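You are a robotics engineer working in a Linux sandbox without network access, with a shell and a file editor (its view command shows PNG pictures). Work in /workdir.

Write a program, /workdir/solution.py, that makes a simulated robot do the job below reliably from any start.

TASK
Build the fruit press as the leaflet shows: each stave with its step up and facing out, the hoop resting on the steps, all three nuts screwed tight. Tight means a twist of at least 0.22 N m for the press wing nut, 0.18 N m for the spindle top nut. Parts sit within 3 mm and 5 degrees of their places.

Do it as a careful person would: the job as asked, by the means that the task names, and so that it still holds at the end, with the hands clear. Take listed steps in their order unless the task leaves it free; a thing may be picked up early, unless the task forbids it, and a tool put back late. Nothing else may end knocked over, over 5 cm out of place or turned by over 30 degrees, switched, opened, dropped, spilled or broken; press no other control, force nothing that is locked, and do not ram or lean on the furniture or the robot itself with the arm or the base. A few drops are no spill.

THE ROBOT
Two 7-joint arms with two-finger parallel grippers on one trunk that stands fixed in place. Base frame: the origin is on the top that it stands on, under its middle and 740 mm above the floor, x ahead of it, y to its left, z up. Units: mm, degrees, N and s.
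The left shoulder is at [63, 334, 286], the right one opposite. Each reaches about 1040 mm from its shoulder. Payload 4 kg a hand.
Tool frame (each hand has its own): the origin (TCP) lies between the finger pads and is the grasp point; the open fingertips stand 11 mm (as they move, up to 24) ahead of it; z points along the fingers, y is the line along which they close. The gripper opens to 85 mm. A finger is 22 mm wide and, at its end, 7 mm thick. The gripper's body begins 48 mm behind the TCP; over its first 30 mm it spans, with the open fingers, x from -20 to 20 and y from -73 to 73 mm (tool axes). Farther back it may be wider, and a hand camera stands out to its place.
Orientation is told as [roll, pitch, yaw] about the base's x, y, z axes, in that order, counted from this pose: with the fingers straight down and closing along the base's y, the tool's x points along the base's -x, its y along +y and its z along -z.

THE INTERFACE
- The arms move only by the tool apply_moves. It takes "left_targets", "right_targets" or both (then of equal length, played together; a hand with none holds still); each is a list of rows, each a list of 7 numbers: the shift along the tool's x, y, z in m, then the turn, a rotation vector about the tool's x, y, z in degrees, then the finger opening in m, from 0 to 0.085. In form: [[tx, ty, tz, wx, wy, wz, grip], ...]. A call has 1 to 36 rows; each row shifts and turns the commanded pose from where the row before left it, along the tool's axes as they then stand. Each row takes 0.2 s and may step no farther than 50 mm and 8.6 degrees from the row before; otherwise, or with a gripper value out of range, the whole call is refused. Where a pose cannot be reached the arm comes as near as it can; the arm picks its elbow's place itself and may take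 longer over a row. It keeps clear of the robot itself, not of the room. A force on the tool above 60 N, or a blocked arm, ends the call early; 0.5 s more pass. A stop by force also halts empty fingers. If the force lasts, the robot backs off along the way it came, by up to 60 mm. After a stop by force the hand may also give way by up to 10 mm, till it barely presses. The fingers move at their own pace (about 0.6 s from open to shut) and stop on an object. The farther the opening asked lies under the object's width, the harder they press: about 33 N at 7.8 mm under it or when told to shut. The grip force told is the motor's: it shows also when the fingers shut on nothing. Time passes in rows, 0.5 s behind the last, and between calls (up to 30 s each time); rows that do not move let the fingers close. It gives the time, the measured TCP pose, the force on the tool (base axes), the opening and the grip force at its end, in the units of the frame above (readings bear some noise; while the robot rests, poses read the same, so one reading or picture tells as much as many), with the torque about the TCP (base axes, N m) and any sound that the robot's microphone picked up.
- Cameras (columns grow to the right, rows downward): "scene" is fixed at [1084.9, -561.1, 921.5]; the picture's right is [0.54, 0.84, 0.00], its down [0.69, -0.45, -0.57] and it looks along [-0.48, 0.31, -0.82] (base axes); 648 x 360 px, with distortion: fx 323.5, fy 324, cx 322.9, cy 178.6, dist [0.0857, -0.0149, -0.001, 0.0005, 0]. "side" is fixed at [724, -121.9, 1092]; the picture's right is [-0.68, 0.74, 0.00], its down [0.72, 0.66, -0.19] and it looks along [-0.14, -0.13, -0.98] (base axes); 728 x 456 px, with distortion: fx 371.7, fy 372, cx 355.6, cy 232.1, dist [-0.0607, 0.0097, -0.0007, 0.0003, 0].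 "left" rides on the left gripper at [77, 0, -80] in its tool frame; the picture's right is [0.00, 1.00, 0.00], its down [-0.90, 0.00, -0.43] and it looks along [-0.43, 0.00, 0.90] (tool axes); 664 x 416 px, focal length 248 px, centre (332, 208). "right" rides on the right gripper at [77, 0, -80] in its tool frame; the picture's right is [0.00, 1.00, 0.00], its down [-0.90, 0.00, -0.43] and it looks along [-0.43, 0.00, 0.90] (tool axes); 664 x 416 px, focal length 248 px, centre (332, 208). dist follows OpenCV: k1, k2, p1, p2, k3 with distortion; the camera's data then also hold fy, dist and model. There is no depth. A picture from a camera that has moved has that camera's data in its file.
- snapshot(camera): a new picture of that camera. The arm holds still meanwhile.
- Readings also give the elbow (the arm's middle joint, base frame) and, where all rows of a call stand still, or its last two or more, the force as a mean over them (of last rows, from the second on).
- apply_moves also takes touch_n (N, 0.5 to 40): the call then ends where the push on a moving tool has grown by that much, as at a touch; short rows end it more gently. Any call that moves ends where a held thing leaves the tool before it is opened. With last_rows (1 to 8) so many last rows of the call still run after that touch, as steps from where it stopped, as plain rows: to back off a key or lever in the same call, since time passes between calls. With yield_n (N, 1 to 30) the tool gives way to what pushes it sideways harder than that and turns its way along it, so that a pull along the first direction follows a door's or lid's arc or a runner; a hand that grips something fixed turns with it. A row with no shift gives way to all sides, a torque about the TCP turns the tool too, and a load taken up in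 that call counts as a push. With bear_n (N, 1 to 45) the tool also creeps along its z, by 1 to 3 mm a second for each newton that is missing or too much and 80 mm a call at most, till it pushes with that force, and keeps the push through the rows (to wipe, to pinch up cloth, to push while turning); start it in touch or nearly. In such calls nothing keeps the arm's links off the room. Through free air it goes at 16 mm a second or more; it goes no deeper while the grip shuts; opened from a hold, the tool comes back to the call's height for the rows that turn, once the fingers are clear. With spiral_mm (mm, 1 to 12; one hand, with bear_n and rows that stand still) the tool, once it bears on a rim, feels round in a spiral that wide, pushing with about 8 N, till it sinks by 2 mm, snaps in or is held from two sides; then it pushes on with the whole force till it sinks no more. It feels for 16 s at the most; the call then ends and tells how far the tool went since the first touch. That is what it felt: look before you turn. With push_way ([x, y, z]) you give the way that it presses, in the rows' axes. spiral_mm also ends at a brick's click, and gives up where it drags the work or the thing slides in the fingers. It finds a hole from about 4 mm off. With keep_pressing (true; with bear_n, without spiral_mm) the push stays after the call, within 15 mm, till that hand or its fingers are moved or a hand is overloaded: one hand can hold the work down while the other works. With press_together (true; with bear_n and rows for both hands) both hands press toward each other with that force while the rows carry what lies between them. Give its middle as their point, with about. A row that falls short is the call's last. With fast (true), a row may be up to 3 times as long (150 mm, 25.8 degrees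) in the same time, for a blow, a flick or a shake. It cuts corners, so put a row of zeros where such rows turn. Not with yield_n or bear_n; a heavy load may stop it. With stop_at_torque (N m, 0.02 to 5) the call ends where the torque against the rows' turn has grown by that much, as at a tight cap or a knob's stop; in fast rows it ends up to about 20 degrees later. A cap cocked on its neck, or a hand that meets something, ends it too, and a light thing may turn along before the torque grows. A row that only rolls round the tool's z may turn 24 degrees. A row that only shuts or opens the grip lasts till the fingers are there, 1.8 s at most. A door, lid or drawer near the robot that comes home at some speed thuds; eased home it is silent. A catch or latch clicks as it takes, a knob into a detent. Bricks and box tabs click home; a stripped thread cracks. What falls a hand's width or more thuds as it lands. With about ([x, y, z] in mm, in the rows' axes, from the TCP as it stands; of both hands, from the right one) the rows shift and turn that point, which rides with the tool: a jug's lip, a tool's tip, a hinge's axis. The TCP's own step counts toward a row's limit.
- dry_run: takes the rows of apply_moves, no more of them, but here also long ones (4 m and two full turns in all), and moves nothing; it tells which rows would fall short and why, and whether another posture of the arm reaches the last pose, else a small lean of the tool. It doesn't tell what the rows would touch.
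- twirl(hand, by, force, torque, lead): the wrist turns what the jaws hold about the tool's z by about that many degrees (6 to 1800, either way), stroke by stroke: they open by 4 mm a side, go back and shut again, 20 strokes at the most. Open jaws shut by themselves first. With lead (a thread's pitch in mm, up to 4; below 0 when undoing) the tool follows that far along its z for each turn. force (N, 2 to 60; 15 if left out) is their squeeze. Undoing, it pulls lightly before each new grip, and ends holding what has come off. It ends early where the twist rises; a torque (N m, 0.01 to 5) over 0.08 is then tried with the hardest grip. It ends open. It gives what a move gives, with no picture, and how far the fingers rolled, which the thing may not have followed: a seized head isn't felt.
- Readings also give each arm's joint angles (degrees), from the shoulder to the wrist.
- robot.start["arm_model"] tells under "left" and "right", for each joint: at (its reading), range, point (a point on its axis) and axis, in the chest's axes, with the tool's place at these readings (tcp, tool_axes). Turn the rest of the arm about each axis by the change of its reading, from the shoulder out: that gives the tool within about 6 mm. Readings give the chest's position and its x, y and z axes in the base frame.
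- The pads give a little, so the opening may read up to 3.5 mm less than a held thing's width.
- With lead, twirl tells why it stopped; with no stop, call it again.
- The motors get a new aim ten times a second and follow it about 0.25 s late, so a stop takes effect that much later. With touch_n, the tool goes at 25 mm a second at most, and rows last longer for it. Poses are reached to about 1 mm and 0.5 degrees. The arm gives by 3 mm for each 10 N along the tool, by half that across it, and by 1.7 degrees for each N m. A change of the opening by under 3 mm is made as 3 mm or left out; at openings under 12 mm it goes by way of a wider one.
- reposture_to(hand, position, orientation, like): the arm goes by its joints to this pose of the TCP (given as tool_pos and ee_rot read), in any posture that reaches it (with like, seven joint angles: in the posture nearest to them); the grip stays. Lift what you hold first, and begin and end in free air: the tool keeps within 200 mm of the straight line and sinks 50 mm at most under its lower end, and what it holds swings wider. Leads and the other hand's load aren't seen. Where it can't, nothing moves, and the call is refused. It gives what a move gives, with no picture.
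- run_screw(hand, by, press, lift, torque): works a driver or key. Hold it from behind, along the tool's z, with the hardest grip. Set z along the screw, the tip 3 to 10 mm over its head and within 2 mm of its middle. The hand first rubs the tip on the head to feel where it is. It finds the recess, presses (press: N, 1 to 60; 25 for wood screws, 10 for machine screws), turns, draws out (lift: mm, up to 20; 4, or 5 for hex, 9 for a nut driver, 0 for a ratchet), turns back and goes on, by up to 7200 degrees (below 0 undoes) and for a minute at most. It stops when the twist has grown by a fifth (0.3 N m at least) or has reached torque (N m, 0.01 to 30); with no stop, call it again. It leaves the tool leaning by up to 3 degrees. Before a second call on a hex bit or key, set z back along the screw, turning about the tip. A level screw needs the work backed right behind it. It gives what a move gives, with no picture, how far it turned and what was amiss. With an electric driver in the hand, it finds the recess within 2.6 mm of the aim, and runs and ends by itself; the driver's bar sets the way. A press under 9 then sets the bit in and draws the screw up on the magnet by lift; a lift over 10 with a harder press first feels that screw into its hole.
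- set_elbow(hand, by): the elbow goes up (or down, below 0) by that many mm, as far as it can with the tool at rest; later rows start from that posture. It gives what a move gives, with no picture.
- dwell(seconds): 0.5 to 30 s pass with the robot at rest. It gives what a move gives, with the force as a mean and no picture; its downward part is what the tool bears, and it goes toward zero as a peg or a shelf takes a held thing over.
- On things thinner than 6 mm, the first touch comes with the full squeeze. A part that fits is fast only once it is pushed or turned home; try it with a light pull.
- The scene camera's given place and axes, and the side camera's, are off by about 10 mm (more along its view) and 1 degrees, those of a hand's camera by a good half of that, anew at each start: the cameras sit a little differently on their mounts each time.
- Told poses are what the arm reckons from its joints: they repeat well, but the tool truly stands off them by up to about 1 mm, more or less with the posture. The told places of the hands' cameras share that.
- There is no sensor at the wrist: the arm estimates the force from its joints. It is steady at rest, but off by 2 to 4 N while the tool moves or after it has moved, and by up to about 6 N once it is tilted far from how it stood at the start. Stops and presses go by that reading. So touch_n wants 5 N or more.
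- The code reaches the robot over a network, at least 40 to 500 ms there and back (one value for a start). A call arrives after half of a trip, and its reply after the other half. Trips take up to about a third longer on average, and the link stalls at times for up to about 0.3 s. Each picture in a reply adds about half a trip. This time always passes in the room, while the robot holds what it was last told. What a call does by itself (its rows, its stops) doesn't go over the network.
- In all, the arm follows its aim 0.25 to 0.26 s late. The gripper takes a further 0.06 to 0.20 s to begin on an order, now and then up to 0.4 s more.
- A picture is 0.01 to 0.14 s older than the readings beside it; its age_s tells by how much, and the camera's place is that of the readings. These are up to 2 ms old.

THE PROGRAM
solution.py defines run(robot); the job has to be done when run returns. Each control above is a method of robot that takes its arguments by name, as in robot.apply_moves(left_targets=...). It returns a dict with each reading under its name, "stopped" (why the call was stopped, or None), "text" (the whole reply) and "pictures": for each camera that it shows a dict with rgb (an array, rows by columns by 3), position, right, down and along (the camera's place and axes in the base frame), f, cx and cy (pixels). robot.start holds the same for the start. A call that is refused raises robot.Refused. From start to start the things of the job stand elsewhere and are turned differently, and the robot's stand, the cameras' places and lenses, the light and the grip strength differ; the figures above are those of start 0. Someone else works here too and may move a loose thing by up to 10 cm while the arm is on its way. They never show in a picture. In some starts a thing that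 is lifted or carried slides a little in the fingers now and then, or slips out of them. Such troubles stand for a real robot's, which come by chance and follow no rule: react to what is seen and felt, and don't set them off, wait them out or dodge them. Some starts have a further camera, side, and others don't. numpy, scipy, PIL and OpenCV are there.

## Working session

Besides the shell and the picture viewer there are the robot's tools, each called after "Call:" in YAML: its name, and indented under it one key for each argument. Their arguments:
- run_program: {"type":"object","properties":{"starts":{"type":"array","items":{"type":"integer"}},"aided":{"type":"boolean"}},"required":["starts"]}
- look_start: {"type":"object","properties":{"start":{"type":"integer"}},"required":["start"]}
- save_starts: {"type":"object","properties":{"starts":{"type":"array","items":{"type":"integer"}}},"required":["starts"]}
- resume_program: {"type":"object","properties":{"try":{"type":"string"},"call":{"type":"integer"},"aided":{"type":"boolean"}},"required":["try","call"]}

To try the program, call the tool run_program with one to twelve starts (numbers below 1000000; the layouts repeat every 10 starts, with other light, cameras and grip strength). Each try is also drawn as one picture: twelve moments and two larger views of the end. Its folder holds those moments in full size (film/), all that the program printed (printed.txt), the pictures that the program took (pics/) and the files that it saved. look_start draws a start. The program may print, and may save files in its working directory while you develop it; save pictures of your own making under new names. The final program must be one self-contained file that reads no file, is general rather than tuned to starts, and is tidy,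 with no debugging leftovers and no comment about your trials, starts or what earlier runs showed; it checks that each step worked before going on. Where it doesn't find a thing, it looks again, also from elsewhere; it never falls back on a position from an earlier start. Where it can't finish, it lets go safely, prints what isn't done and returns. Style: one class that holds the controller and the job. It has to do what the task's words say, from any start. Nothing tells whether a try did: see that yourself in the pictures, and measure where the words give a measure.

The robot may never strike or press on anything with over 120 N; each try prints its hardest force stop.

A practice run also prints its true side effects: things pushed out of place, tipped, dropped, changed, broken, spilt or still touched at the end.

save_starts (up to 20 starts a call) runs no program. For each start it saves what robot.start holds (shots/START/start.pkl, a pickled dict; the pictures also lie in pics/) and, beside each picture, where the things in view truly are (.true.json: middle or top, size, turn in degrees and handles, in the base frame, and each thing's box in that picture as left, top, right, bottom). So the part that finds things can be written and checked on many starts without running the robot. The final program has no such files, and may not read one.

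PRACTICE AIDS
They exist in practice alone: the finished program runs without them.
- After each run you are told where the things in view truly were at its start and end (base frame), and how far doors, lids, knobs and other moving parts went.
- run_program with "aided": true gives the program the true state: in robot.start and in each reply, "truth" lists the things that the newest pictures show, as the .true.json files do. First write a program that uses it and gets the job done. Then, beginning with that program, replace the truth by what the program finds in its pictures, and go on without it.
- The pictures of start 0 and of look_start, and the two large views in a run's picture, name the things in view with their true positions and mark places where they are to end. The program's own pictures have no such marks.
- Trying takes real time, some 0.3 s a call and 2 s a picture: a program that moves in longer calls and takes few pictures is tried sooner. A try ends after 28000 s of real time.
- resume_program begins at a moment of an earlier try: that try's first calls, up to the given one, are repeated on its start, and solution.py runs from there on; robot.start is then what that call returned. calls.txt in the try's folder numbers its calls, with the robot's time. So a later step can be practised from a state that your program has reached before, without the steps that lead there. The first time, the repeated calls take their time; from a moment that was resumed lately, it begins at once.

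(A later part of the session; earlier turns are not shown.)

```bash
cd /workdir; cat src/d_arm.py src/d_grips.py
```

```text
# ---------------------------------------------------------------- arms and hands

HANDS = ("right", "left")
OTHER = dict(zip(HANDS, HANDS[::-1]))
DOWN = np.diag([-1.0, 1.0, -1.0, 1.0])
CAMERA = frame([77, 0, -80], [-0.43, 0, 0.90], Y)
WIDE = 85.0
ARM_LENGTH, NEAREST, FARTHEST = 1040.0, 258.0, 722.0
UNSEEN_HEIGHT = 290.0


def make_arm(start, hand):
    """The arm's joint points, joint axes and tool pose with all joints at zero."""
    model = start["arm_model"][hand]
    chest = frame(start["chest position"], start["chest axes"][2], start["chest axes"][0])
    arm = Record(points=place(chest, model["point"]), axes=unit(model["axis"]) @ chest[:3, :3].T,
                 tool=chest @ frame(model["tcp"], model["tool_axes"][2], model["tool_axes"][0]))
    tools, points, axes = arm_chain(arm, -np.array([model["at"]]))
    return Record(points=points[0], axes=axes[0], tool=tools[0], limits=np.array(model["range"]),
                  wrist=place(inverse(tools[0]), points[0, 5]))


def arm_chain(arm, postures):
    """Tool poses, joint points and joint axes for rows of joint angles."""
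    angles = np.radians(postures)[..., None, None]
    cross = np.cross(np.eye(3), arm.axes[:, None])
    links = np.tile(np.eye(4), (len(postures), 7, 1, 1))
    links[..., :3, :3] += np.sin(angles) * cross + (1 - np.cos(angles)) * (cross @ cross)
    links[..., :3, 3] = arm.points - np.einsum("njab,jb->nja", links[..., :3, :3], arm.points)
    for j in range(1, 7):
        links[:, j] = links[:, j - 1] @ links[:, j]
    points, axes = (np.einsum("njab,jb->nja", links[..., :3, :3], v) for v in (arm.points, arm.axes))
    return links[:, 6] @ arm.tool, points + links[..., :3, 3], axes


def follow(arm, postures, goals, rounds=2):
    """Postures that reach the goals with the least joint motion, as the robot chooses them."""
    for _ in range(rounds):
        tools, points, axes = arm_chain(arm, postures)
        left = goals[:, :3, :3] @ tools[:, :3, :3].transpose(0, 2, 1)
        error = np.c_[(goals - tools)[:, :3, 3] / 1000, (left - left.transpose(0, 2, 1))[:, [2, 0, 1], [1, 2, 0]] / 2]
        slopes = np.dstack([np.cross(axes, tools[:, None, :3, 3] - points) / 1000, axes])
        normal = slopes.transpose(0, 2, 1) @ slopes + 1e-5 * np.eye(6)
        postures = postures + np.degrees(slopes @ np.linalg.solve(normal, error[..., None]))[..., 0]
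    return postures


def track(arm, posture, way):
    postures = []
    for goal in way:
        posture = follow(arm, posture[None], goal[None])[0]
        postures.append(posture)
    return np.array(postures)


def stretch(arm, tools):
    """From the shoulder to the wrist, for each tool pose."""
    return tools[:, :3, :3] @ arm.wrist + tools[:, :3, 3] - arm.points[1]


def elbow_up(arm, tools):
    """The postures that reach these tool poses with the elbow at its highest."""
    def zyz(R):
        return np.degrees(np.c_[np.arctan2(R[:, 1, 2], R[:, 0, 2]), np.arccos(np.clip(R[:, 2, 2], -1, 1)),
                                np.arctan2(R[:, 2, 1], -R[:, 2, 0])])

    upper, fore = distance(arm.points[3], arm.points[1]), distance(arm.points[5], arm.points[3])
    out = stretch(arm, tools)
    span = np.clip(np.linalg.norm(out, axis=1), upper - fore + 1, upper + fore - 1)
    lift = np.degrees(np.arccos((upper ** 2 + span ** 2 - fore ** 2) / (2 * upper * span)))
    bend = np.degrees(np.arccos((span ** 2 - upper ** 2 - fore ** 2) / (2 * upper * fore)))
    lean = np.degrees(np.arctan2(np.hypot(out[:, 0], out[:, 1]), out[:, 2])) - lift
    slew = np.degrees(np.arctan2(out[:, 1], out[:, 0]))
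    forearm = Rotation.from_euler("ZY", np.c_[slew, lean + bend], degrees=True).as_matrix()
    wrist = zyz(forearm.transpose(0, 2, 1) @ tools[:, :3, :3] @ arm.tool[:3, :3].T)
    senses = np.sign(arm.axes.sum(axis=1))
    return follow(arm, np.c_[slew, lean, 0 * slew, bend, wrist] * senses, tools)


def leeway(arm, postures):
    """Degrees that each posture keeps from the joints' ends, from reaching backward and from singular postures."""
    ends = np.minimum(postures - arm.limits[:, 0], arm.limits[:, 1] - postures) * (1, 1, 1, 2, 1, 1.5, 1)
    slew, lean, swivel, elbow, _, wrist, _ = postures.T
    return np.min([ends.min(axis=1), 120 - np.abs(slew), 105 - np.abs(swivel), elbow - 10, wrist - 12,
                   np.hypot(lean, np.abs(swivel) - 90) - 15], axis=0)


def within_reach(arm, tools, nearest, farthest):
    """The poses, slid level toward or away from the shoulder till the arm reaches them."""
    out = stretch(arm, tools)
    flat = np.hypot(out[:, 0], out[:, 1])
    least, most = (np.sqrt(np.maximum(r ** 2 - out[:, 2] ** 2, 170 ** 2)) for r in (nearest, farthest))
    tools = tools.copy()
    tools[:, :2, 3] += out[:, :2] * (np.clip(flat, least, most) / flat - 1)[:, None]
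    return tools


def arm_balls(arm, postures):
    """Balls along the upper arm and the forearm, for each posture."""
    points = arm_chain(arm, postures)[1]
    shares = np.linspace(0.2, 1, 9)[:, None]
    centres = np.hstack([points[:, [a]] + shares * (points[:, [b]] - points[:, [a]]) for a, b in ((1, 3), (3, 5))])
    return np.dstack([centres, np.full(centres.shape[:2], 52.0)])


def fingertip(gap):
    """How far the fingertips stand ahead of the TCP; they swing forward as they shut."""
    return np.sqrt(57.5 ** 2 - (gap / 2 - 5.7) ** 2) - 33


def hand_balls(gap):
    """Balls that fill the gripper, its camera and the wrist, in the tool's frame."""
    def fill(radius, xs, a, b, count):
        return [(x, y, z, radius) for x in xs for y, z in np.linspace(a, b, count)]

    y, tip = gap / 2, fingertip(gap)
    finger = np.array(
        fill(0.5, (-10.5, 0, 10.5), (y + 0.5, tip - 0.5), (y + 6, tip - 0.5), 2)
        + fill(3.25, (-7.75, 0, 7.75), (y + 3.25, tip - 3.25), (y + 3.25, tip - 35), 7)
        + fill(3.5, (-7.5, 0, 7.5), (y + 7, tip - 9), (y + 10, tip - 35), 5)
        + fill(7, (-7, 7), (y + 12, tip - 40), (y + 25, tip - 51), 3)
        + fill(7, (-5, 5), (y + 25, tip - 51), (55 + gap / 12, -63 - gap / 3.5), 5)
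        + fill(6.5, (-13, 0, 13), (y + 7.6, tip - 44.5), (13, -77), 6)
        + fill(10, (-10, 10), (8, -68), (45, -72), 4)
        + fill(22, (-9, 9), (0, -100), (20, -100), 2))
    body = (fill(43, (0,), (0, -128), (0, -310), 7) + fill(43, (45,), (0, -148), (0, -165), 2)
            + fill(26, (50, 83), (0, -104), (0, -104), 1) + fill(20, (-37,), (0, -98), (0, -118), 2))
    return np.vstack([finger, finger * (1, -1, 1, 1), body])


def outline_balls(s, spacing=7.0):
    """Small balls over a shape's corners, edges and rods."""
    rods = [np.linspace(cone[[0, 1, 2, 6]], cone[[3, 4, 5, 7]], 8)[1:-1] for cone in s.cones if cone[6] < 14]
    points = np.vstack([corners(s), s.edges[:, 0]])
    points = points[np.unique(np.round(points / spacing), axis=0, return_index=True)[1]]
    return np.vstack([np.c_[points, np.full(len(points), 1.0)], *rods])


def mask_fingers(view, gap):
    """Mark the pixels of a hand camera's view that its own gripper covers."""
    balls = hand_balls(gap)
    centres = place(view.told @ inverse(CAMERA), balls[:, :3])
    depths = place(inverse(view.pose), centres)[:, 2]
    for pixel, depth, ball in zip(project(view, centres), depths, balls):
        if ball[3] < 15 and depth > 15:
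            cv2.circle(view.free, np.int32(np.round(pixel)), int(view.focal[0] * (ball[3] + 1.8) / depth + 1), 0, -1)


def pad_shape():
    """The edges of the wide open finger pads that the hand's own camera sees, in the tool's frame."""
    inner, near, far, tip, root = 43.05, 10.7, -11.3, 12.1, -25.5
    side = [(near, inner + y, z) for y, z in ((1.5, tip - 3.1), (6.75, tip - 3.1), (6.75, root), (1.5, root))]
    lines = [*zip(side, side[1:] + side[:1]), ((8, inner, tip), (-8.5, inner, tip)),
             ((far, inner, tip - 6), (far, inner, root + 1)), ((far, inner, root), (far, inner + 4, root))]
    edges = np.concatenate([line(a, b, X, X, 1.0)[1:-1] for a, b in lines])
    return shape(np.concatenate([edges, edges * (1, -1, 1)]), solids=box(1, 1, root - 2, root - 1).solids)


def find_mount(view):
    """How a hand camera sits off its told place, judged by where it sees the open fingers."""
    view, pads = altered(view, pose=CAMERA, free=np.ones_like(view.free)), pad_shape()
    depths = [shift(*depth * CAMERA[:3, 2]) for depth in range(-39, 40, 3)]
    shifts = grid(20, 1.5) @ CAMERA[:3, :3].T
    depth, across = divmod(sweep(pads, depths, shifts, [view], 2).argmax(), len(shifts))
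    pose = shift(*shifts[across]) @ depths[depth]
    for reaches in ((5, 3, 2, 1.5), (1.5, 1.2)):
        pose = fit(pads, pose, [view], (3, 3, 3, 1, 1, 1), reaches).pose
    return inverse(CAMERA) @ inverse(pose) @ CAMERA


def middle_pose(poses):
    return shift(*np.median([T[:3, 3] for T in poses], axis=0)) @ turn(np.median([*map(rotation_vector, poses)], axis=0))


def trim_mount(mount, views, scene):
    """The mount, turned about the finger pads till the views agree with the scene's shape."""
    pads, errors, weights = shift(z=-7), [], []
    for view in views:
        axes = view.told @ inverse(CAMERA) @ pads
        result = fit(scene, np.eye(4), [view], (0, 0, 0, 0.3, 0.3, 0.3), (3, 2, 1.5), axes=axes)
        errors.append(rotation_vector(inverse(axes) @ result.pose @ axes))
        weights.append(result.share * result.count + 1e-6)
    error = about(pads[:3, 3], turn(np.average(errors, axis=0, weights=weights)))
    return inverse(CAMERA) @ inverse(error) @ CAMERA @ mount


def overview_poses(arm, slew):
    """Tool poses from which the hand's camera sees the table from high above, the inmost two first."""
    side, poses = -np.sign(arm.points[1, 1]), []
    for azimuth, radius, roll, slant in ((55, 480, -70, 0), (55, 470, 80, 0), (25, 560, 0, 20), (-5, 430, 80, 0),
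                                         (20, 400, 0, -15), (-5, 450, -70, 0)):
        out = heading(side * (azimuth + slew))
        eye = arm.points[1] * (1, 1, 0) + radius * out + 490 * Z
        poses.append(frame(eye, np.tan(np.radians(slant)) * out - Z, heading(bearing(out) + side * roll - 90)))
    return within_reach(arm, np.array(poses) @ inverse(CAMERA), 300, 700)


def rest_pose(arm):
    azimuth = 35 * np.sign(arm.points[1, 1])
    return shift(*arm.points[1, :2], 400) @ turn(Z, azimuth) @ shift(400) @ turn(Z, 180) @ DOWN


def rest_posture(arm):
    return elbow_up(arm, rest_pose(arm)[None])


def stroke(tool):
    """From this tool pose half a turn to the right, and back to the middle of it."""
    return [tool @ turn(Z, angle) for angle in (90, 180, 90)]


# ---------------------------------------------------------------- the things, and how to know, hold and fit them

LIFT, PUSH = 30.0, 48.0


def make_thing(name, s, colour=None, middle=(0, 0, 0), girth=0, rests=(), tumbles=(), lookalikes=(), slack=0):
    """A thing on the table.

    Its colour shows within `girth` of the point `middle`, on a long thing `slack` farther. It mostly lies in one of
    the turns `rests`, and after a fall in any of `tumbles`; `lookalikes` are turns that change its looks but little.
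    While it has a carrier, it rides along at the pose `berth` in the carrier's frame.
    """
    return Record(name=name, shape=s, colour=colour, middle=np.array(middle, float), girth=girth, rests=rests,
                  tumbles=tumbles, lookalikes=[about(middle, R) for R in lookalikes], pose=None, carrier=None,
                  berth=None, slack=slack, radius=np.linalg.norm(corners(s)[:, :2], axis=1).max())


def make_part(thing, grips, twins, stands, seat, first_touch, lift, cradles=(), torque=0.0, rack=None, berth=None):
    """A thing that goes into the press, at the pose `seat` in the base's frame.

    It is brought `lift` above its seat and meets the press `first_touch` above it; a nut is tightened
    to `torque`. Its twins are the turns that leave it as it was, its stands the ways to set it down on
    the table, its cradles the places on the rack where it lies without rolling. Leads are poses
    where it may lie, and it is `sure` while its pose needs no closer look; views are the last close
    looks at it, and tries counts the moves planned since it last came up with the hand.
    """
    vars(thing).update(grips=grips, twins=np.array([about(thing.middle, R) for R in twins]), cradles=cradles,
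                       stands=[grounded(thing.shape, T) for T in stands], seat=seat, first_touch=first_touch,
                       lift=lift, torque=torque, tight=not torque, carrier=rack, berth=berth,
                       leads=[], sure=bool(rack), views=[], tries=0)
    return thing


def pinches(centre, closing, approach, width, tilts, bites, slides=(0,), spare=7.0, steepest=180, cost=0.0):
    """Grips across `closing`, tilted about it, whose fingertips pass the centre by each bite.

    A grip holds the tool's pose in the part's frame. Deep grips amid the pads cost least.
    Those tilted by no more than `steepest` are final: they will do for fitting the part.
    """
    grips = []
    for tilt, bite, slide, side in product(tilts, bites, slides, (1, -1)):
        z = turn(closing, tilt)[:3, :3] @ approach
        x = np.cross(side * closing, z)
        grips.append(Record(pose=frame(np.add(centre, (bite - fingertip(width)) * z + slide * x), z, x), width=width,
                            opening=min(width + 2 * spare, WIDE), rough=False,
                            cost=cost + (max(bites) - bite) / (np.ptp(bites) + 2) * 2 + abs(slide) * 0.15,
                            final=abs(tilt) <= steepest and (steepest > 0 or slide == 0)))
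    return grips


def rough_grips(part):
    """Grips from all sides on the part as it lies. Those cost least that meet it deep and at opposite points."""
    grips, balls = [], outline_balls(part.shape, 2)
    for R in attitudes(16, spun(15, 180)):
        axes = (inverse(part.pose) @ R @ DOWN)[:3, :3]
        points = (balls[:, :3] - part.middle) @ axes
        for slide, bite in product(both_ways(0, 8, 15), (6, 3, 0)) if R[2, 2] > 0.6 else ():
            between = (np.abs(points[:, 0] - slide) < 11.5) & (points[:, 2] < bite)
            if between.sum() > 8:
                reaches = [side * points[between, 1] + balls[between, 3] - 1 for side in (1, -1)]
                a, b = (points[between][reach > reach.max() - 1.5].mean(axis=0) for reach in reaches)
                width = 2 * np.ceil((reaches[0].max() + reaches[1].max()) / 2)
                cost = (4 * np.hypot(*(a - b)[::2]) / max(width, 4) + abs(slide) / 10
                        + max(0, 5 - bite + max(a[2], b[2])) / 2)
                if cost < 3.5 and width < 60:
                    centre = part.middle + axes @ (slide, (reaches[0].max() - reaches[1].max()) / 2, 0)
                    grips += pinches(centre, axes[:, 1], axes[:, 2], width, (0,), (bite,), (0,), 4, -1, cost)
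    for grip in grips:
        grip.rough = True
    return grips


def push_grips(part, way):
    """Grips without width that put the shut fingertips just behind the part, to push it this way."""
    points, middle, fingers, grips = corners(part.shape, part.pose), middle_of(part), hand_balls(0), []
    rear = middle + ((points - middle) @ way).min() * way
    for tool in (R @ DOWN for R in attitudes(24, spun(45)) if R[2, 2] > 0.6):
        lowest = (fingers[:, :3] @ tool[2, :3] - fingers[:, 3]).min()
        for back, height in product((-6, 0, 6, 12, 18), (3, 6.5, 10)):
            x, y, _ = rear - back * way - fingertip(0) * tool[:3, 2]
            pose = inverse(part.pose) @ shift(x, y, points[:, 2].min() + height - lowest) @ tool
            grips.append(Record(pose=pose, width=0, opening=0, cost=back / 10 + height / 2))
    return grips


def combined(first, then):
    return [B @ A for A, B in product(first, then)]


def leans(axis, *angles):
    return [turn(axis, angle) for angle in angles]


def make_fixtures():
    return [make_thing("base", base_shape(), "red", (0, 0, 30), 90, spun(10), lookalikes=leans(Z, 180)),
            make_thing("rack", rack_shape(), "blue", (0, -5, MAT_TOP), 135, spun(8)),
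            make_thing("mat", box(270, 280, 0, MAT_TOP, step=6), "blue", (0, 0, MAT_TOP), 135, spun(5, 180)),
            make_thing("leaflet", leaflet_shape(), "white", (0, 76, 132), 150, spun(6))]


def make_ring():
    thing = make_thing("ring", ring_shape(), "iron", (0, 0, 12), 62, spun(9, 180), attitudes(20, spun(20, 180)),
                       spun(36, 180)[1:])
    grips = [grip for a in range(36, 145, 9) for grip in pinches(
        50.8 * heading(a) + 11 * Z, heading(a), -Z, 24.5, both_ways(0, 10, 18, 26, 34), (8, 6, 4, 2), spare=8)]
    return make_part(thing, grips, spun(180), spun(30, 180), shift(z=PAN_FLOOR), POST_TOP - PAN_FLOOR, 190)


def make_stave(rack, berth):
    lying = combined(combined(spun(90, 180), leans(X, 90)), spun(10, 180))
    thing = make_thing("stave", stave_shape(), "oak", (0, 0, 51), 22, spun(15, 180) + lying,
                       attitudes(15, spun(45, 180)), [turn(axis, 180) for axis in (X, Y, Z)], 28)
    grips = pinches((0, 0, 80), Y, -Z, 12, both_ways(0, 8, 16, 24, 32), (22, 14, 7), both_ways(0, 4), spare=6)
    for closing, width in ((X, 24), (Y, 12)):
        grips += pinches((0, 0, 66), closing, -Z, width, both_ways(45, 60), (5, 2), both_ways(0, 7), 6, -1, 2)
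    return make_part(thing, grips, spun(360), spun(30), None, RING_HEIGHT, 110, rack=rack, berth=berth)


def make_hoop():
    thing = make_thing("hoop", tube(52, 55.8, 0, HOOP_HEIGHT), "red", (0, 0, HOOP_HEIGHT / 2), 60, spun(360),
                       attitudes(15, spun(360)))
    grips = pinches((53.5, 0, 22), X, -Z, 4, both_ways(0, 10, 20, 30, 40), (16, 10, 6, 3), steepest=20)
    return make_part(thing, grips, combined(spun(20), leans(X, 0, 180)), spun(360), shift(z=PAN_FLOOR + STAVE_STEP),
                     STAVE_HEIGHT - STAVE_STEP, 95)


def make_plunger():
    thing = make_thing("plunger", plunger_shape(), "oak", (0, 0, 15), 39, spun(360) + combined(leans(X, 9), spun(45)),
                       attitudes(12, spun(360)))
    grips = (pinches((0, 0, 82), Y, -Z, 26, both_ways(0, 15, 30, 40, 50, 60), (14, 9), spare=6, steepest=15)
             + pinches((0, 0, 50), Y, -Z, 26, both_ways(45, 60, 75), (12, 7), steepest=-1, cost=2))
    return make_part(thing, grips, spun(20), spun(360), shift(z=PAN_FLOOR), STAVE_STEP + HOOP_HEIGHT, 185)


def make_beam(rack):
    thing = make_thing("beam", beam_shape(), "oak", (0, 0, 8), 40, combined(leans(X, 0, 90, -90), spun(6, 180)),
                       attitudes(20, spun(15, 180)))
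    grips = [grip for closing in (X, Y)
             for grip in pinches((0, 0, 66), closing, -Z, 10, both_ways(0, 10, 20, 30), (4.5,), spare=10)]
    grips += pinches((0, 0, 42), X, -Z, 16.2, both_ways(45, 60, 75), (9, 5), steepest=-1, cost=2)
    return make_part(thing, grips, spun(180), [], shift(z=POST_SHOULDER), 36, 55, [RACK_REST], 0, rack, RACK_REST)


def make_wing_nut(x):
    thing = make_thing("wing nut", wing_nut_shape(), "brass", (0, 0, 10), 16,
                       combined(leans(X, 90), spun(20)) + spun(20, 180), attitudes(20, spun(20, 180)))
    wing_tips = pinches((0, 0, 15.5), X, -Z, 42, range(-170, 181, 10), (9, 6, 4, 2.5), both_ways(0, 4, 7.5), steepest=0)
    between_wings = pinches((0, 0, 8.6), Z, -Y, 17.2, range(-60, 61, 10), (6.5, 4, 2), (0,), 5, -1, 1.5)
    hub_faces = pinches((0, 0, 5.5), Z, -Y, 11, range(-50, 51, 10), (-2, -3.6), both_ways(0, 4, 7), 5, -1, 4.5)
    cradles = [shift(*slot[:2, 3], RAIL_TOP + 6.3) @ lean @ turn(Z, 90) @ shift(z=-5.5)
               for slot in RACK_SLOTS for lean in leans(Y, 90, -90)]
    return make_part(thing, wing_tips + between_wings + hub_faces, spun(180),
                     combined(leans(X, *both_ways(0, 18, 90)), spun(30, 180)), shift(x, 0, POST_SHOULDER + BEAM_HEIGHT),
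                     POST_TOP - POST_SHOULDER - BEAM_HEIGHT, 45, cradles, 0.35)


def make_bar():
    thing = make_thing("bar", bar_shape(), "red", (0, 0, BAR_HEIGHT / 2), 15,
                       combined(combined(leans(X, 0, 90), leans(Y, 0, 14, -14)), spun(10, 180)),
                       combined(combined(leans(X, 0, 45, 90, 135), leans(Y, 0, 12, 24, 36, 48)), spun(10)))
    grips = (pinches((0, 0, 6), Y, -Z, 27.6, both_ways(0, 15, 30), (4, 2))
             + pinches((0, 9, 6), X, -Z, 27.6, (-30, -45, -60), (4, 2, 0), both_ways(0, 4, 7), 6, -1, 2))
    return make_part(thing, grips, combined(spun(180), leans(X, 0, 180)), spun(30, 180),
                     shift(z=POST_SHOULDER + SQUARE_FOOT), SPINDLE_TOP - SQUARE_FOOT, 45)


def make_top_nut():
    lying = combined(leans(X, 90), spun(20))
    thing = make_thing("top nut", top_nut_shape(), "black", (0, 0, 11), 13, spun(360) + lying,
                       attitudes(20, spun(360)), leans(X, 180))
    grips = pinches((0, 0, 11), Y, -Z, 27, range(-165, 181, 15), (6, 3.5, 1), both_ways(0, 3, 7), steepest=0)
    return make_part(thing, grips, spun(30), spun(360) + combined(leans(X, 15, 90), spun(60)),
                     shift(z=POST_SHOULDER + SQUARE_FOOT + BAR_HEIGHT),
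                     SPINDLE_TOP - SQUARE_FOOT - BAR_HEIGHT, 45, torque=0.3)


def heights_of(part):
    """How high the middle of the part may be, lying or standing."""
    return sorted({10, 22, max(22, part.middle[2] + 6)})


def is_round(part):
    return len(part.twins) > 10


def turning_grip(nut):
    return min((grip for grip in nut.grips if grip.final), key=lambda grip: grip.pose[2, 3])


def middle_of(thing, pose=None):
    return place(thing.pose if pose is None else pose, thing.middle)


def settled(part, pose, ground):
    """The pose, made level and set on a surface where it very nearly is so, and not below the ground."""
    if is_round(part) and abs(pose[2, 2]) < 0.9:
        pose = frame(pose[:3, 3], pose[:3, 2], np.cross(Z, pose[:3, 2]))
    axis = max((*pose[:3, :3].T, *-pose[:3, :3].T), key=lambda axis: axis[2])
    if angle_between(axis, Z) < 2.5:
        pose = about(middle_of(part, pose), turn(swing(axis, Z))) @ pose
    foot = corners(part.shape, pose)[:, 2].min()
    surface = min((z for z in (0, MAT_TOP, BLOCK_TOP, RAIL_TOP, PAN_FLOOR) if z >= ground), key=lambda z: abs(z - foot))
    return lifted(pose, surface - foot) if foot < ground or abs(surface - foot) < 2.5 else pose
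```

```bash
cd /workdir; sed -n 1,480p src/e_control.py
```

```text
# ---------------------------------------------------------------- the controller and the job

class FruitPress:
    """Drives the robot, keeps track of where every thing lies, and builds the press.

    A step that goes wrong raises RuntimeError, after which the part is looked for and tried again.
    """

    def __init__(self, robot):
        self.robot = robot
        self.readings = robot.start
        self.arms = {hand: make_arm(robot.start, hand) for hand in HANDS}
        self.aims = {hand: self.tool(hand) for hand in HANDS}
        self.openings = dict.fromkeys(HANDS, WIDE)
        self.mounts = {hand: find_mount(make_view(robot.start["pictures"][hand])) for hand in HANDS}
        self.tables, self.dead_ends = {}, {hand: [] for hand in HANDS}
        self.hand, self.held, self.floor = "right", None, 0.0
        self.base, self.rack, self.mat, self.leaflet = self.fixtures = make_fixtures()
        self.ring = make_ring()
        self.staves = [make_stave(self.rack, berth) for berth in RACK_SLOTS]
        self.upper_parts = [make_hoop(), make_plunger(), make_beam(self.rack), make_wing_nut(-POST_X),
                            make_wing_nut(POST_X), make_bar(), make_top_nut()]
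        self.parts = [self.ring, *self.staves, *self.upper_parts]
        self.stand = make_thing("robot", stand_shape(self.arms.values()))
        self.stand.pose = np.eye(4)
        self.things = [self.stand, *self.fixtures, *self.parts]

    # ------------------------------------------------------------ readings and plain moves

    def reading(self, name, hand=None):
        return np.array(self.readings[f"{hand or self.hand}_{name}"], float)

    def tool(self, hand=None):
        roll, pitch, yaw = self.reading("ee_rot", hand)
        return shift(*self.reading("tool_pos", hand)) @ turn(Z, yaw) @ turn(Y, pitch) @ turn(X, roll) @ DOWN

    @property
    def aim(self):
        return self.aims[self.hand]

    @property
    def arm(self):
        return self.arms[self.hand]

    def call(self, control, **arguments):
        try:
            reply = getattr(self.robot, control)(**arguments)
        except self.robot.Refused as refusal:
            raise RuntimeError(f"the robot refused: {refusal}") from refusal
        if "right_tool_pos" in reply:
            self.readings = reply
            if self.held:
                self.held.pose = self.tool() @ self.held.in_hand
        return reply

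    def play(self, way, openings=None, **options):
        """Send the tool through these poses, one a row. Tells whether all rows ran."""
        openings = np.broadcast_to(self.openings[self.hand] if openings is None else openings, len(way))
        start = self.aim
        steps = [inverse(A) @ B for A, B in zip([start, *way], way)]
        rows = [[*map(float, S[:3, 3] / 1000), *map(float, rotation_vector(S)), float(opening) / 1000]
                for S, opening in zip(steps, openings)]
        for first in range(0, len(rows), 36):
            reply = self.call("apply_moves", **{f"{self.hand}_targets": rows[first:first + 36]}, **options)
            last = min(first + 36, len(rows)) - 1
            self.aims[self.hand], self.openings[self.hand] = way[last], float(openings[last])
            if reply["stopped"] or "out of reach" in reply["text"]:
                self.aims[self.hand] = tool = self.tool()
                if "on the row's line" in reply["text"]:
                    line = through(start, way, stride=0.25, angle=0.25)
                    self.aims[self.hand] = min(line, key=lambda T: sum(apart(T, tool)))
                return False
        return True

    def slide(self, *poses, speed=120.0, **options):
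        """Straight through these poses, at this many mm a second."""
        return self.play(through(self.aim, poses, stride=speed / 5), **options)

    def rise(self, height):
        return self.slide(within_reach(self.arm, lifted(self.aim, height)[None], NEAREST, FARTHEST)[0])

    def set_fingers(self, opening):
        return self.play([self.aim], opening)

    def squeeze(self, grip):
        """Shut the fingers hard. Tells whether they hold a thing of the grip's width, or with a rough grip of any."""
        shut = self.set_fingers(0 if grip.rough else max(grip.width - 11, 0))
        if grip.rough:
            grip.width = max(float(self.reading("finger_gap")), 4)
        return shut and self.gripping(grip.width)

    def gripping(self, width):
        return self.reading("finger_force") > 10 and -min(4.5, width - 1.5) < self.reading("finger_gap") - width < 2.5

    # ------------------------------------------------------------ keeping clear

    def gaps(self, balls, ignore=(), enough=20.0):
        """For each set of balls, its least distance to the table and the things on it."""
        return np.minimum((balls[..., 2] - balls[..., 3]).min(axis=1) - self.floor, self.thing_gaps(balls, ignore, enough))

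    def thing_gaps(self, balls, ignore, enough):
        things = [t for t in self.things if t.pose is not None and not any(t is u for u in (self.held, *ignore))]
        return np.min([np.full(len(balls), enough), *(gaps_to(t.shape, t.pose, balls, enough) for t in things)], axis=0)

    def load_balls(self):
        """The working hand and what it holds, in the tool's frame."""
        balls = hand_balls(self.reading("finger_gap"))
        if self.held:
            balls = np.vstack([balls, place_balls(self.held.in_hand[None], outline_balls(self.held.shape))[0]])
        return balls

    def arm_gaps(self, hand, postures):
        """How far the arm keeps from the things, from its own hand and from the other arm, once that is idle."""
        def arm_and_hand(arm, postures):
            outline = np.array([(0, 0, z, 75) for z in (-40, -150, -250)] + [(60, 0, -130, 55)], float)
            return np.hstack([arm_balls(arm, postures), place_balls(arm_chain(arm, postures)[0], outline)])

        def between(A, B):
            return np.min([np.linalg.norm(A[..., :3] - ball[:, None, :3], axis=2) - A[..., 3] - ball[:, None, 3]
                           for ball in B.transpose(1, 0, 2)], axis=(0, 2))

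        other = self.arms[OTHER[hand]]
        idle = self.reading("joint angles", OTHER[hand])[None] if hand == self.hand else rest_posture(other)
        mine = arm_and_hand(self.arms[hand], postures)
        return np.min([self.gaps(mine[:, 2:18], enough=30), self.thing_gaps(mine[:, :2], [self.stand], 30),
                       between(mine[:, :9], mine[:, 18:]) - 10, between(mine, arm_and_hand(other, idle))], axis=0)

    def find_route(self, goal, then=(), swivel=np.inf):
        """A clear way of rows to the goal and on through `then`, that ends with the elbow swivelled no farther."""
        def clear(way):
            poses = through(start, way, stride=14, angle=4)
            away = (np.linalg.norm(poses[:, None, :2, 3] - ends[:, :2, 3], axis=2)
                    + 60 * np.linalg.norm(poses[:, None, :3, :3] - ends[:, :3, :3], axis=(2, 3)))
            return (self.gaps(place_balls(poses, balls)) >= np.minimum(margins + 0.2 * away, 14).min(axis=1)).all()

        arm, start, balls, posture = self.arm, self.aim, self.load_balls(), self.reading("joint angles")
        ends = np.array([start, goal])
        spans = np.linalg.norm(stretch(arm, ends), axis=1)
        margins = np.clip(self.gaps(place_balls(ends, balls)) - 1.5, (-np.inf, -1), 8)
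        least_leeway = min(4, leeway(arm, posture[None])[0] - 1)
        least_gap = min(8, self.arm_gaps(self.hand, posture[None])[0] - 6)
        detours = [(ends[:, 2, 3].max() + rise, aside) for aside in (0, 120, -120) for rise in (0, 45, 90, 140, 200, 270)]
        for (height, aside), long_way in product([(None, 0), *detours], (False, True)):
            if height is None:
                way = blend(start, goal, long_way=long_way)
            else:
                A, B = (lifted(T, height - T[2, 3]) for T in ends)
                level_leg = blend(A, B, long_way=long_way)
                bow = np.sin(np.linspace(0, np.pi, len(level_leg) + 1)[1:, None])
                level_leg[:, :3, 3] += aside * bow * unit(np.cross(Z, B[:3, 3] - A[:3, 3]))
                way = np.concatenate([blend(start, A), level_leg, blend(B, goal)])
            way = within_reach(arm, way, min(NEAREST + 15, *spans), max(FARTHEST - 15, *spans))
            way = through(start, [*way[:-1], goal], stride=48, angle=8.4)
            postures = track(arm, posture, [*way, *through(goal, [goal, *then])])
            if (leeway(arm, postures).min() > least_leeway and abs(postures[-1, 2]) < swivel
                    and self.arm_gaps(self.hand, postures).min() > least_gap and clear(way)):
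                return way
        return None

    def swing_to(self, posture):
        """Go by the joints to this posture, if that way is clear."""
        postures = np.linspace(self.reading("joint angles"), posture, 40)
        tools = arm_chain(self.arm, postures)[0]
        if (leeway(self.arm, postures[-1:])[0] < 5 or self.arm_gaps(self.hand, postures).min() < 8
                or self.gaps(place_balls(tools, self.load_balls()), enough=30).min() < 25):
            return False
        goal = tools[-1]
        angles = Rotation.from_matrix((goal @ DOWN)[:3, :3]).as_euler("ZYX", degrees=True)[::-1]
        try:
            reply = self.call("reposture_to", hand=self.hand, position=goal[:3, 3].tolist(),
                              orientation=angles.tolist(), like=posture.tolist())
        except RuntimeError:
            return False
        self.aims[self.hand] = goal if max(apart(goal, self.tool())) < 2 else self.tool()
        if reply["stopped"]:
            raise RuntimeError("the arm was stopped on its way")
        return True

    def raised(self, pose, height):
        """The pose, raised to this height at least and well within the arm's reach."""
        return within_reach(self.arm, lifted(pose, max(0, height - pose[2, 3]))[None], 300, 690)[0]

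    def run_route(self, way):
        if not self.play(way):
            raise RuntimeError("the hand was stopped on its way")

    def withdraw(self, height=None):
        """Raise the hand to this height, or else take it to its rest, as far as there is a clear way."""
        if height or not self.swing_to(rest_posture(self.arm)[0]):
            way = self.find_route(self.raised(self.aim, height) if height else rest_pose(self.arm))
            if way is not None:
                self.run_route(way)

    def travel(self, goal, opening=None, then=()):
        """Go to the goal through free air, in a posture from which the poses `then` can be reached."""
        def swing_above_goal(height):
            last, *back = [*then[::-1], goal, self.raised(goal, height)]
            return self.swing_to(track(self.arm, elbow_up(self.arm, last[None])[0], through(last, back))[-1])

        if max(apart(self.aim, self.tool())) > 3:
            self.aims[self.hand] = self.tool()
        if opening is not None and opening < self.openings[self.hand]:
            self.set_fingers(opening)
        way = self.find_route(goal, then, 35 if len(then) else 55)
        for height, swivel in ((150, 35), (250, 45), (340, 60), (420, 90), (None, 60), (None, 90)):
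            if way is None:
                if not any(swing_above_goal(h) for h in (180, 260, 340, 420)):
                    self.withdraw(height)
                way = self.find_route(goal, then, swivel)
        if way is None:
            raise RuntimeError("found no clear way for the hand")
        self.run_route(way)
        if opening is not None and opening > self.openings[self.hand]:
            self.set_fingers(opening)

    def change_to(self, hand):
        """Put the working hand out of the way and go on with this one."""
        if hand != self.hand:
            self.travel(rest_pose(self.arm))
            self.swing_to(rest_posture(self.arm)[0])
            self.hand = hand

    # ------------------------------------------------------------ keeping track of the things

    def riders(self, thing):
        return [rider for rider in self.parts if rider.carrier is thing]

    def loaded(self, thing):
        """The shape of the thing and all that rides on it."""
        riders = [moved(rider.shape, rider.berth) for rider in self.riders(thing)]
        return join(thing.shape, *riders) if riders else thing.shape

    def set_pose(self, thing, pose):
        thing.pose = pose
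        if thing.carrier:
            thing.berth = inverse(thing.carrier.pose) @ pose
        for rider in self.riders(thing):
            rider.pose = None if pose is None else pose @ rider.berth

    def known(self, thing):
        """All else whose place is known."""
        return [t for t in self.things if t.pose is not None and t is not thing and t.carrier is not thing]

    def others(self, thing):
        return [(t.shape, t.pose) for t in self.known(thing)]

    def outline(self, things, margin):
        """Points that ring these things at this distance, seen from above."""
        points = np.vstack([corners(thing.shape, thing.pose)[:, :2] for thing in things])
        return (points[ConvexHull(points).vertices, None] + circle(margin, 8)).reshape(-1, 2)

    def settle(self, part, pose):
        """The pose as the part would rest there, on the table or on one of the mats."""
        on_mat = any(outside(corners(t.shape, t.pose), middle_of(part, pose)) < -part.radius for t in (self.rack, self.mat))
        return settled(part, pose, MAT_TOP * on_mat)

    def refit(self, thing, views, spread, reaches=(5, 3, 2, 1.5), axes=None, least=SEEN):
        """Bring the thing's pose in line with these views. Tells whether they show it there."""
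        result = fit(self.loaded(thing), thing.pose, views, spread, reaches, self.others(thing), axes)
        if result.share > least:
            self.set_pose(thing, result.pose)
        return result.share > least

    # ------------------------------------------------------------ looking and finding

    def view_of(self, reply, hand):
        view = make_view(reply["pictures"][hand], self.mounts[hand], self.tables.get(hand))
        mask_fingers(view, self.reading("finger_gap", hand))
        return view

    def look(self):
        return self.view_of(self.call("snapshot", camera=self.hand), self.hand)

    def viewpoints(self, hand, point, eyes, views):
        """Tool poses that put the hand's camera at these eyes, each with its merit, the best first."""
        arm = self.arms[hand]
        tools = np.array([frame(eye, point - eye, heading(a)) for eye in eyes for a in range(0, 360, 30)])
        tools = tools @ turn(X, -6) @ inverse(CAMERA)
        spans = np.linalg.norm(stretch(arm, tools), axis=1)
        tools = tools[(tools[:, 2, 2] < -0.45) & (spans > NEAREST + 10) & (spans < FARTHEST)]
        if not len(tools):
            return []
        postures = elbow_up(arm, tools)
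        sides = unit((tools @ CAMERA)[:, :3, 3] - point)
        merit = 40 * sides[:, 2] - 0.06 * np.abs(postures - self.reading("joint angles", hand)).sum(axis=1)
        for view in views:
            merit -= 130 * np.maximum(0.68 - np.linalg.norm(sides - unit(view.pose[:3, 3] - point), axis=1), 0)
        clear = ((leeway(arm, postures) > 12) & (self.arm_gaps(hand, postures) > 20)
                 & (self.gaps(place_balls(tools, hand_balls(WIDE)), enough=30) > 25))
        return [Record(hand=hand, pose=tools[i], merit=merit[i] - (0 if hand == self.hand else 25))
                for i in sorted(np.nonzero(clear)[0], key=lambda i: -merit[i])[:3]]

    def peek(self, thing, point, reach, views=()):
        """Look at this point of the thing from about this far, and from another side than these views did."""
        sides = np.array([turn(heading(a), slant)[:3, 2] for a in range(0, 360, 30) for slant in (8, 22, 36, 50)])
        for eyes in (point + factor * reach * sides for factor in (1, 1.3, 1.7, 2.2)):
            for s, T in self.others(thing):
                free = [not hidden(s, T, eye, point[None])[0] for eye in eyes]
                eyes = eyes[free] if sum(free) > 3 else eyes
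            places = [place for hand in HANDS for place in self.viewpoints(hand, point, eyes, views)]
            for place in sorted(places, key=lambda place: -place.merit):
                try:
                    self.change_to(place.hand)
                    self.travel(place.pose, WIDE)
                    return self.look()
                except RuntimeError as setback:
                    print(f"Looking from elsewhere: {setback}.")
        raise RuntimeError("found no place to look from")

    def two_views(self, thing, point, reach):
        first = self.peek(thing, point, reach)
        return [first, self.peek(thing, point, reach, [first])]

    def overview(self, hand, count=6, slew=0.0):
        """Pictures of the table from high above."""
        self.change_to(hand)
        self.withdraw(400)
        views = []
        for pose in overview_poses(self.arm, slew)[:count]:
            try:
                self.travel(pose, None if self.held else WIDE)
                views.append(self.look())
            except RuntimeError as setback:
                print(f"Leaving out a picture: {setback}.")
        return views

    def find_fixtures(self, views, least=SEEN):
        """Find the base, the rack, the mat and the leaflet, unless they still are where they were."""
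        lost = [thing for thing in self.fixtures if thing.pose is None
                or fit(self.loaded(thing), thing.pose, views, (2, 2, 0, 0, 0, 1), (3, 2, 1.5)).share < FOUND]
        last_poses = [thing.pose for thing in lost]
        for thing in lost:
            self.set_pose(thing, None)
        for thing, last_pose in zip(lost, last_poses):
            area = circle(650, x=500) if self.base.pose is None else self.outline([self.base], 450)
            known = [t for t in self.known(thing) if t is not self.held]
            fits = [match(thing, self.loaded(thing), point, thing.rests, views, self.others(thing))
                    for point in sightings(thing, views, area, thing.middle[2:], known)[:3]]
            fits = [result for result in fits if result.share > least
                    and (last_pose is None or distance(*(middle_of(thing, T) for T in (result.pose, last_pose))) < 160)]
            self.set_pose(thing, likeliest(fits).pose if fits else last_pose)

    def find_parts(self, views, wanted=None):
        """Get leads to all the parts that lie loose within reach. For the wanted one, weigh every sighting."""
        loose = [part for part in self.parts if not part.carrier and part is not self.held]
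        for part in loose:
            part.pose, part.sure = None, False
        area = self.outline([self.stand, *self.fixtures], 160)
        for part in loose:
            points = [point for point in sightings(part, views, area, heights_of(part), self.known(part))
                      if min(distance(point, arm.points[1]) for arm in self.arms.values()) < ARM_LENGTH]
            fits = []
            for point in points[:12]:
                fits.append(match(part, part.shape, point, part.rests, views, self.others(part)))
                if fits[-1].share > CLEAR and part is not wanted:
                    break
            fits.sort(key=lambda result: -result.share)
            part.leads = [self.settle(part, result.pose) for result in fits[:4]]
            part.pose = part.leads[0] if fits and fits[0].share > FOUND else None

    def calibrate(self, views):
        """Settle how each hand's camera sits and what the table looks like to it, and find the fixtures."""
        def remount(hand, mount):
            self.mounts[hand] = mount
            for view in views[hand]:
                view.pose, view.table = view.told @ mount, self.tables[hand]

        for hand in HANDS:
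            self.tables[hand] = table_shade(views[hand])
            remount(hand, middle_pose([self.mounts[hand], *map(find_mount, views[hand])]))
        self.find_fixtures(views["right"] + views["left"], FOUND)
        landmarks = [thing for thing in (self.base, self.rack) if thing.pose is not None]
        for hand in HANDS * 2 if landmarks else ():
            for thing in landmarks:
                self.refit(thing, views["right"] + views["left"], (3, 3, 0, 0, 0, 1), (3, 2, 1.5))
            scene = join(*[moved(self.loaded(thing), thing.pose) for thing in landmarks])
            remount(hand, trim_mount(self.mounts[hand], views[hand], scene))

    def first_survey(self):
        """Raise both hands, look over the table with each, and find all the things."""
        views = {hand: [self.view_of(self.robot.start, hand)] for hand in HANDS}
        for self.hand in HANDS[::-1]:
            self.travel(self.raised(self.aim, 400))
        self.floor = UNSEEN_HEIGHT
        for hand, count in (("left", 4), ("right", 6)):
            views[hand] += self.overview(hand, count)
        self.calibrate(views)
        views = views["right"] + views["left"]
        for slew, least in ((15, FOUND), (-15, SEEN), (None, None)):
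            missing = [thing.name for thing in self.fixtures if thing.pose is None]
            if not missing:
                self.floor = 0.0
                return self.find_parts(views)
            if slew:
                views = self.overview("left", 5, slew) + self.overview("right", 5, slew) or views
                self.find_fixtures(views, least)
        raise RuntimeError(f"cannot find the {' and the '.join(missing)}")

    def survey(self, wanted=None, thorough=False):
        """Look over the table again; to be thorough, with both hands and also from closer by."""
        views = self.overview(self.hand, slew=15 * thorough)
        if thorough:
            views += self.overview(OTHER[self.hand])
        if not views:
            raise RuntimeError("got no picture of the table")
        self.find_fixtures(views)
        for thing in (self.rack, self.base, self.mat) if thorough else ():
            views += self.two_views(thing, middle_of(thing), 300)
        self.find_parts(views, wanted)

    def recognise(self, part, lead, views):
        """The part's best fit in these close views: at the lead, or else where its colour shows round there."""
        def best_match(point, *fits):
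            for turns in (part.rests, part.tumbles):
                near = match(part, part.shape, point, turns, views, others)
                tipped = [turn(heading(a), lean) @ shift(*-near.pose[:3, 3]) @ near.pose
                          for a in range(0, 360, 45) for lean in (5, 11)]
                fits += near, match(part, part.shape, middle_of(part, near.pose), tipped, views, others)
                if likeliest(fits).share > CLEAR and part.girth > 20:
                    break
            return likeliest(fits)

        point, others = middle_of(part, lead), self.others(part)
        best = best_match(point, fit(part.shape, lead, views, (3, 3, 2, 5, 5, 5), others=others))
        in_seat = distance(best.pose[:3, 3], (self.base.pose @ part.seat)[:3, 3]) < 9
        if in_seat and best.share > (FOUND if part.name == "stave" else SEEN):
            best.share = max(best.share, CLEAR)
        if best.share < CLEAR:
            points = sightings(part, views, circle(130, 24, *point[:2]), [*heights_of(part), 40], self.known(part))
            best = likeliest([best, *map(best_match, points[:2])])
        return best

    def examine(self, part, lead, again=True):
        """Look closely for the part at or near the lead. Tells whether it is there."""
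        part.carrier, part.pose, point = None, lead, middle_of(part, lead)
        part.views = self.two_views(part, point, min(115 + np.ptp(corners(part.shape), axis=0).max(), 260))
        best = self.recognise(part, lead, part.views)
        if again and best.share > SEEN and distance(middle_of(part, best.pose), point) > 25:
            return self.examine(part, self.settle(part, best.pose), False)
        part.sure = best.share > FOUND
        part.pose = self.settle(part, best.pose) if part.sure else None
        return part.sure

    def locate(self, part):
        """Follow the leads to the part, and get new ones while it is not found."""
        for thorough in (False, True, None):
            while part.leads:
                if self.examine(part, part.leads.pop(0)):
                    part.leads = []
                    return
            if thorough is not None:
                self.survey(part, thorough)
                part.leads = [part.pose] if part.carrier else part.leads
        raise RuntimeError("it is nowhere to be seen")

    # ------------------------------------------------------------ choosing grips

    def rate_grips(self, hand, part, poses, grips, lift):
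        """How well each grip suits the part at each pose, when the hand comes and goes straight up and down."""
        arm = self.arms[hand]
        tools = (poses[:, None] @ np.array([grip.pose for grip in grips])).reshape(-1, 4, 4)
        which_pose, which_grip = np.divmod(np.arange(len(tools)), len(grips))
        tilts = np.degrees(np.arccos(np.clip(-tools[:, 2, 2], -1, 1)))
        live = np.nonzero(tilts < 73)[0]
        for height in (0, lift):
            span = np.linalg.norm(stretch(arm, lifted(tools[live], height)), axis=1)
            live = live[(span > NEAREST) & (span < FARTHEST)]
        scores = np.full(len(tools), -np.inf)
        for some in np.array_split(live, len(live) // 3000 + 1) if len(live) else ():
            postures = [elbow_up(arm, tools[some])]
            for height in np.linspace(0, lift, int(lift / 50) + 2)[1:]:
                postures.append(follow(arm, postures[-1], lifted(tools[some], height)))
            free = np.min([leeway(arm, q) for q in postures], axis=0)
            clear = (free > 7) & (self.arm_gaps(hand, postures[0]) > 20)
            scores[some[clear]] = np.minimum(free[clear], 30) * 0.08
        scores -= np.array([grip.cost for grip in grips])[which_grip] + tilts * 0.025
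        for dead_end in self.dead_ends[hand]:
            scores -= 2.5 * (np.linalg.norm((tools - dead_end) * (60, 60, 60, 1), axis=(1, 2)) < 45)
```

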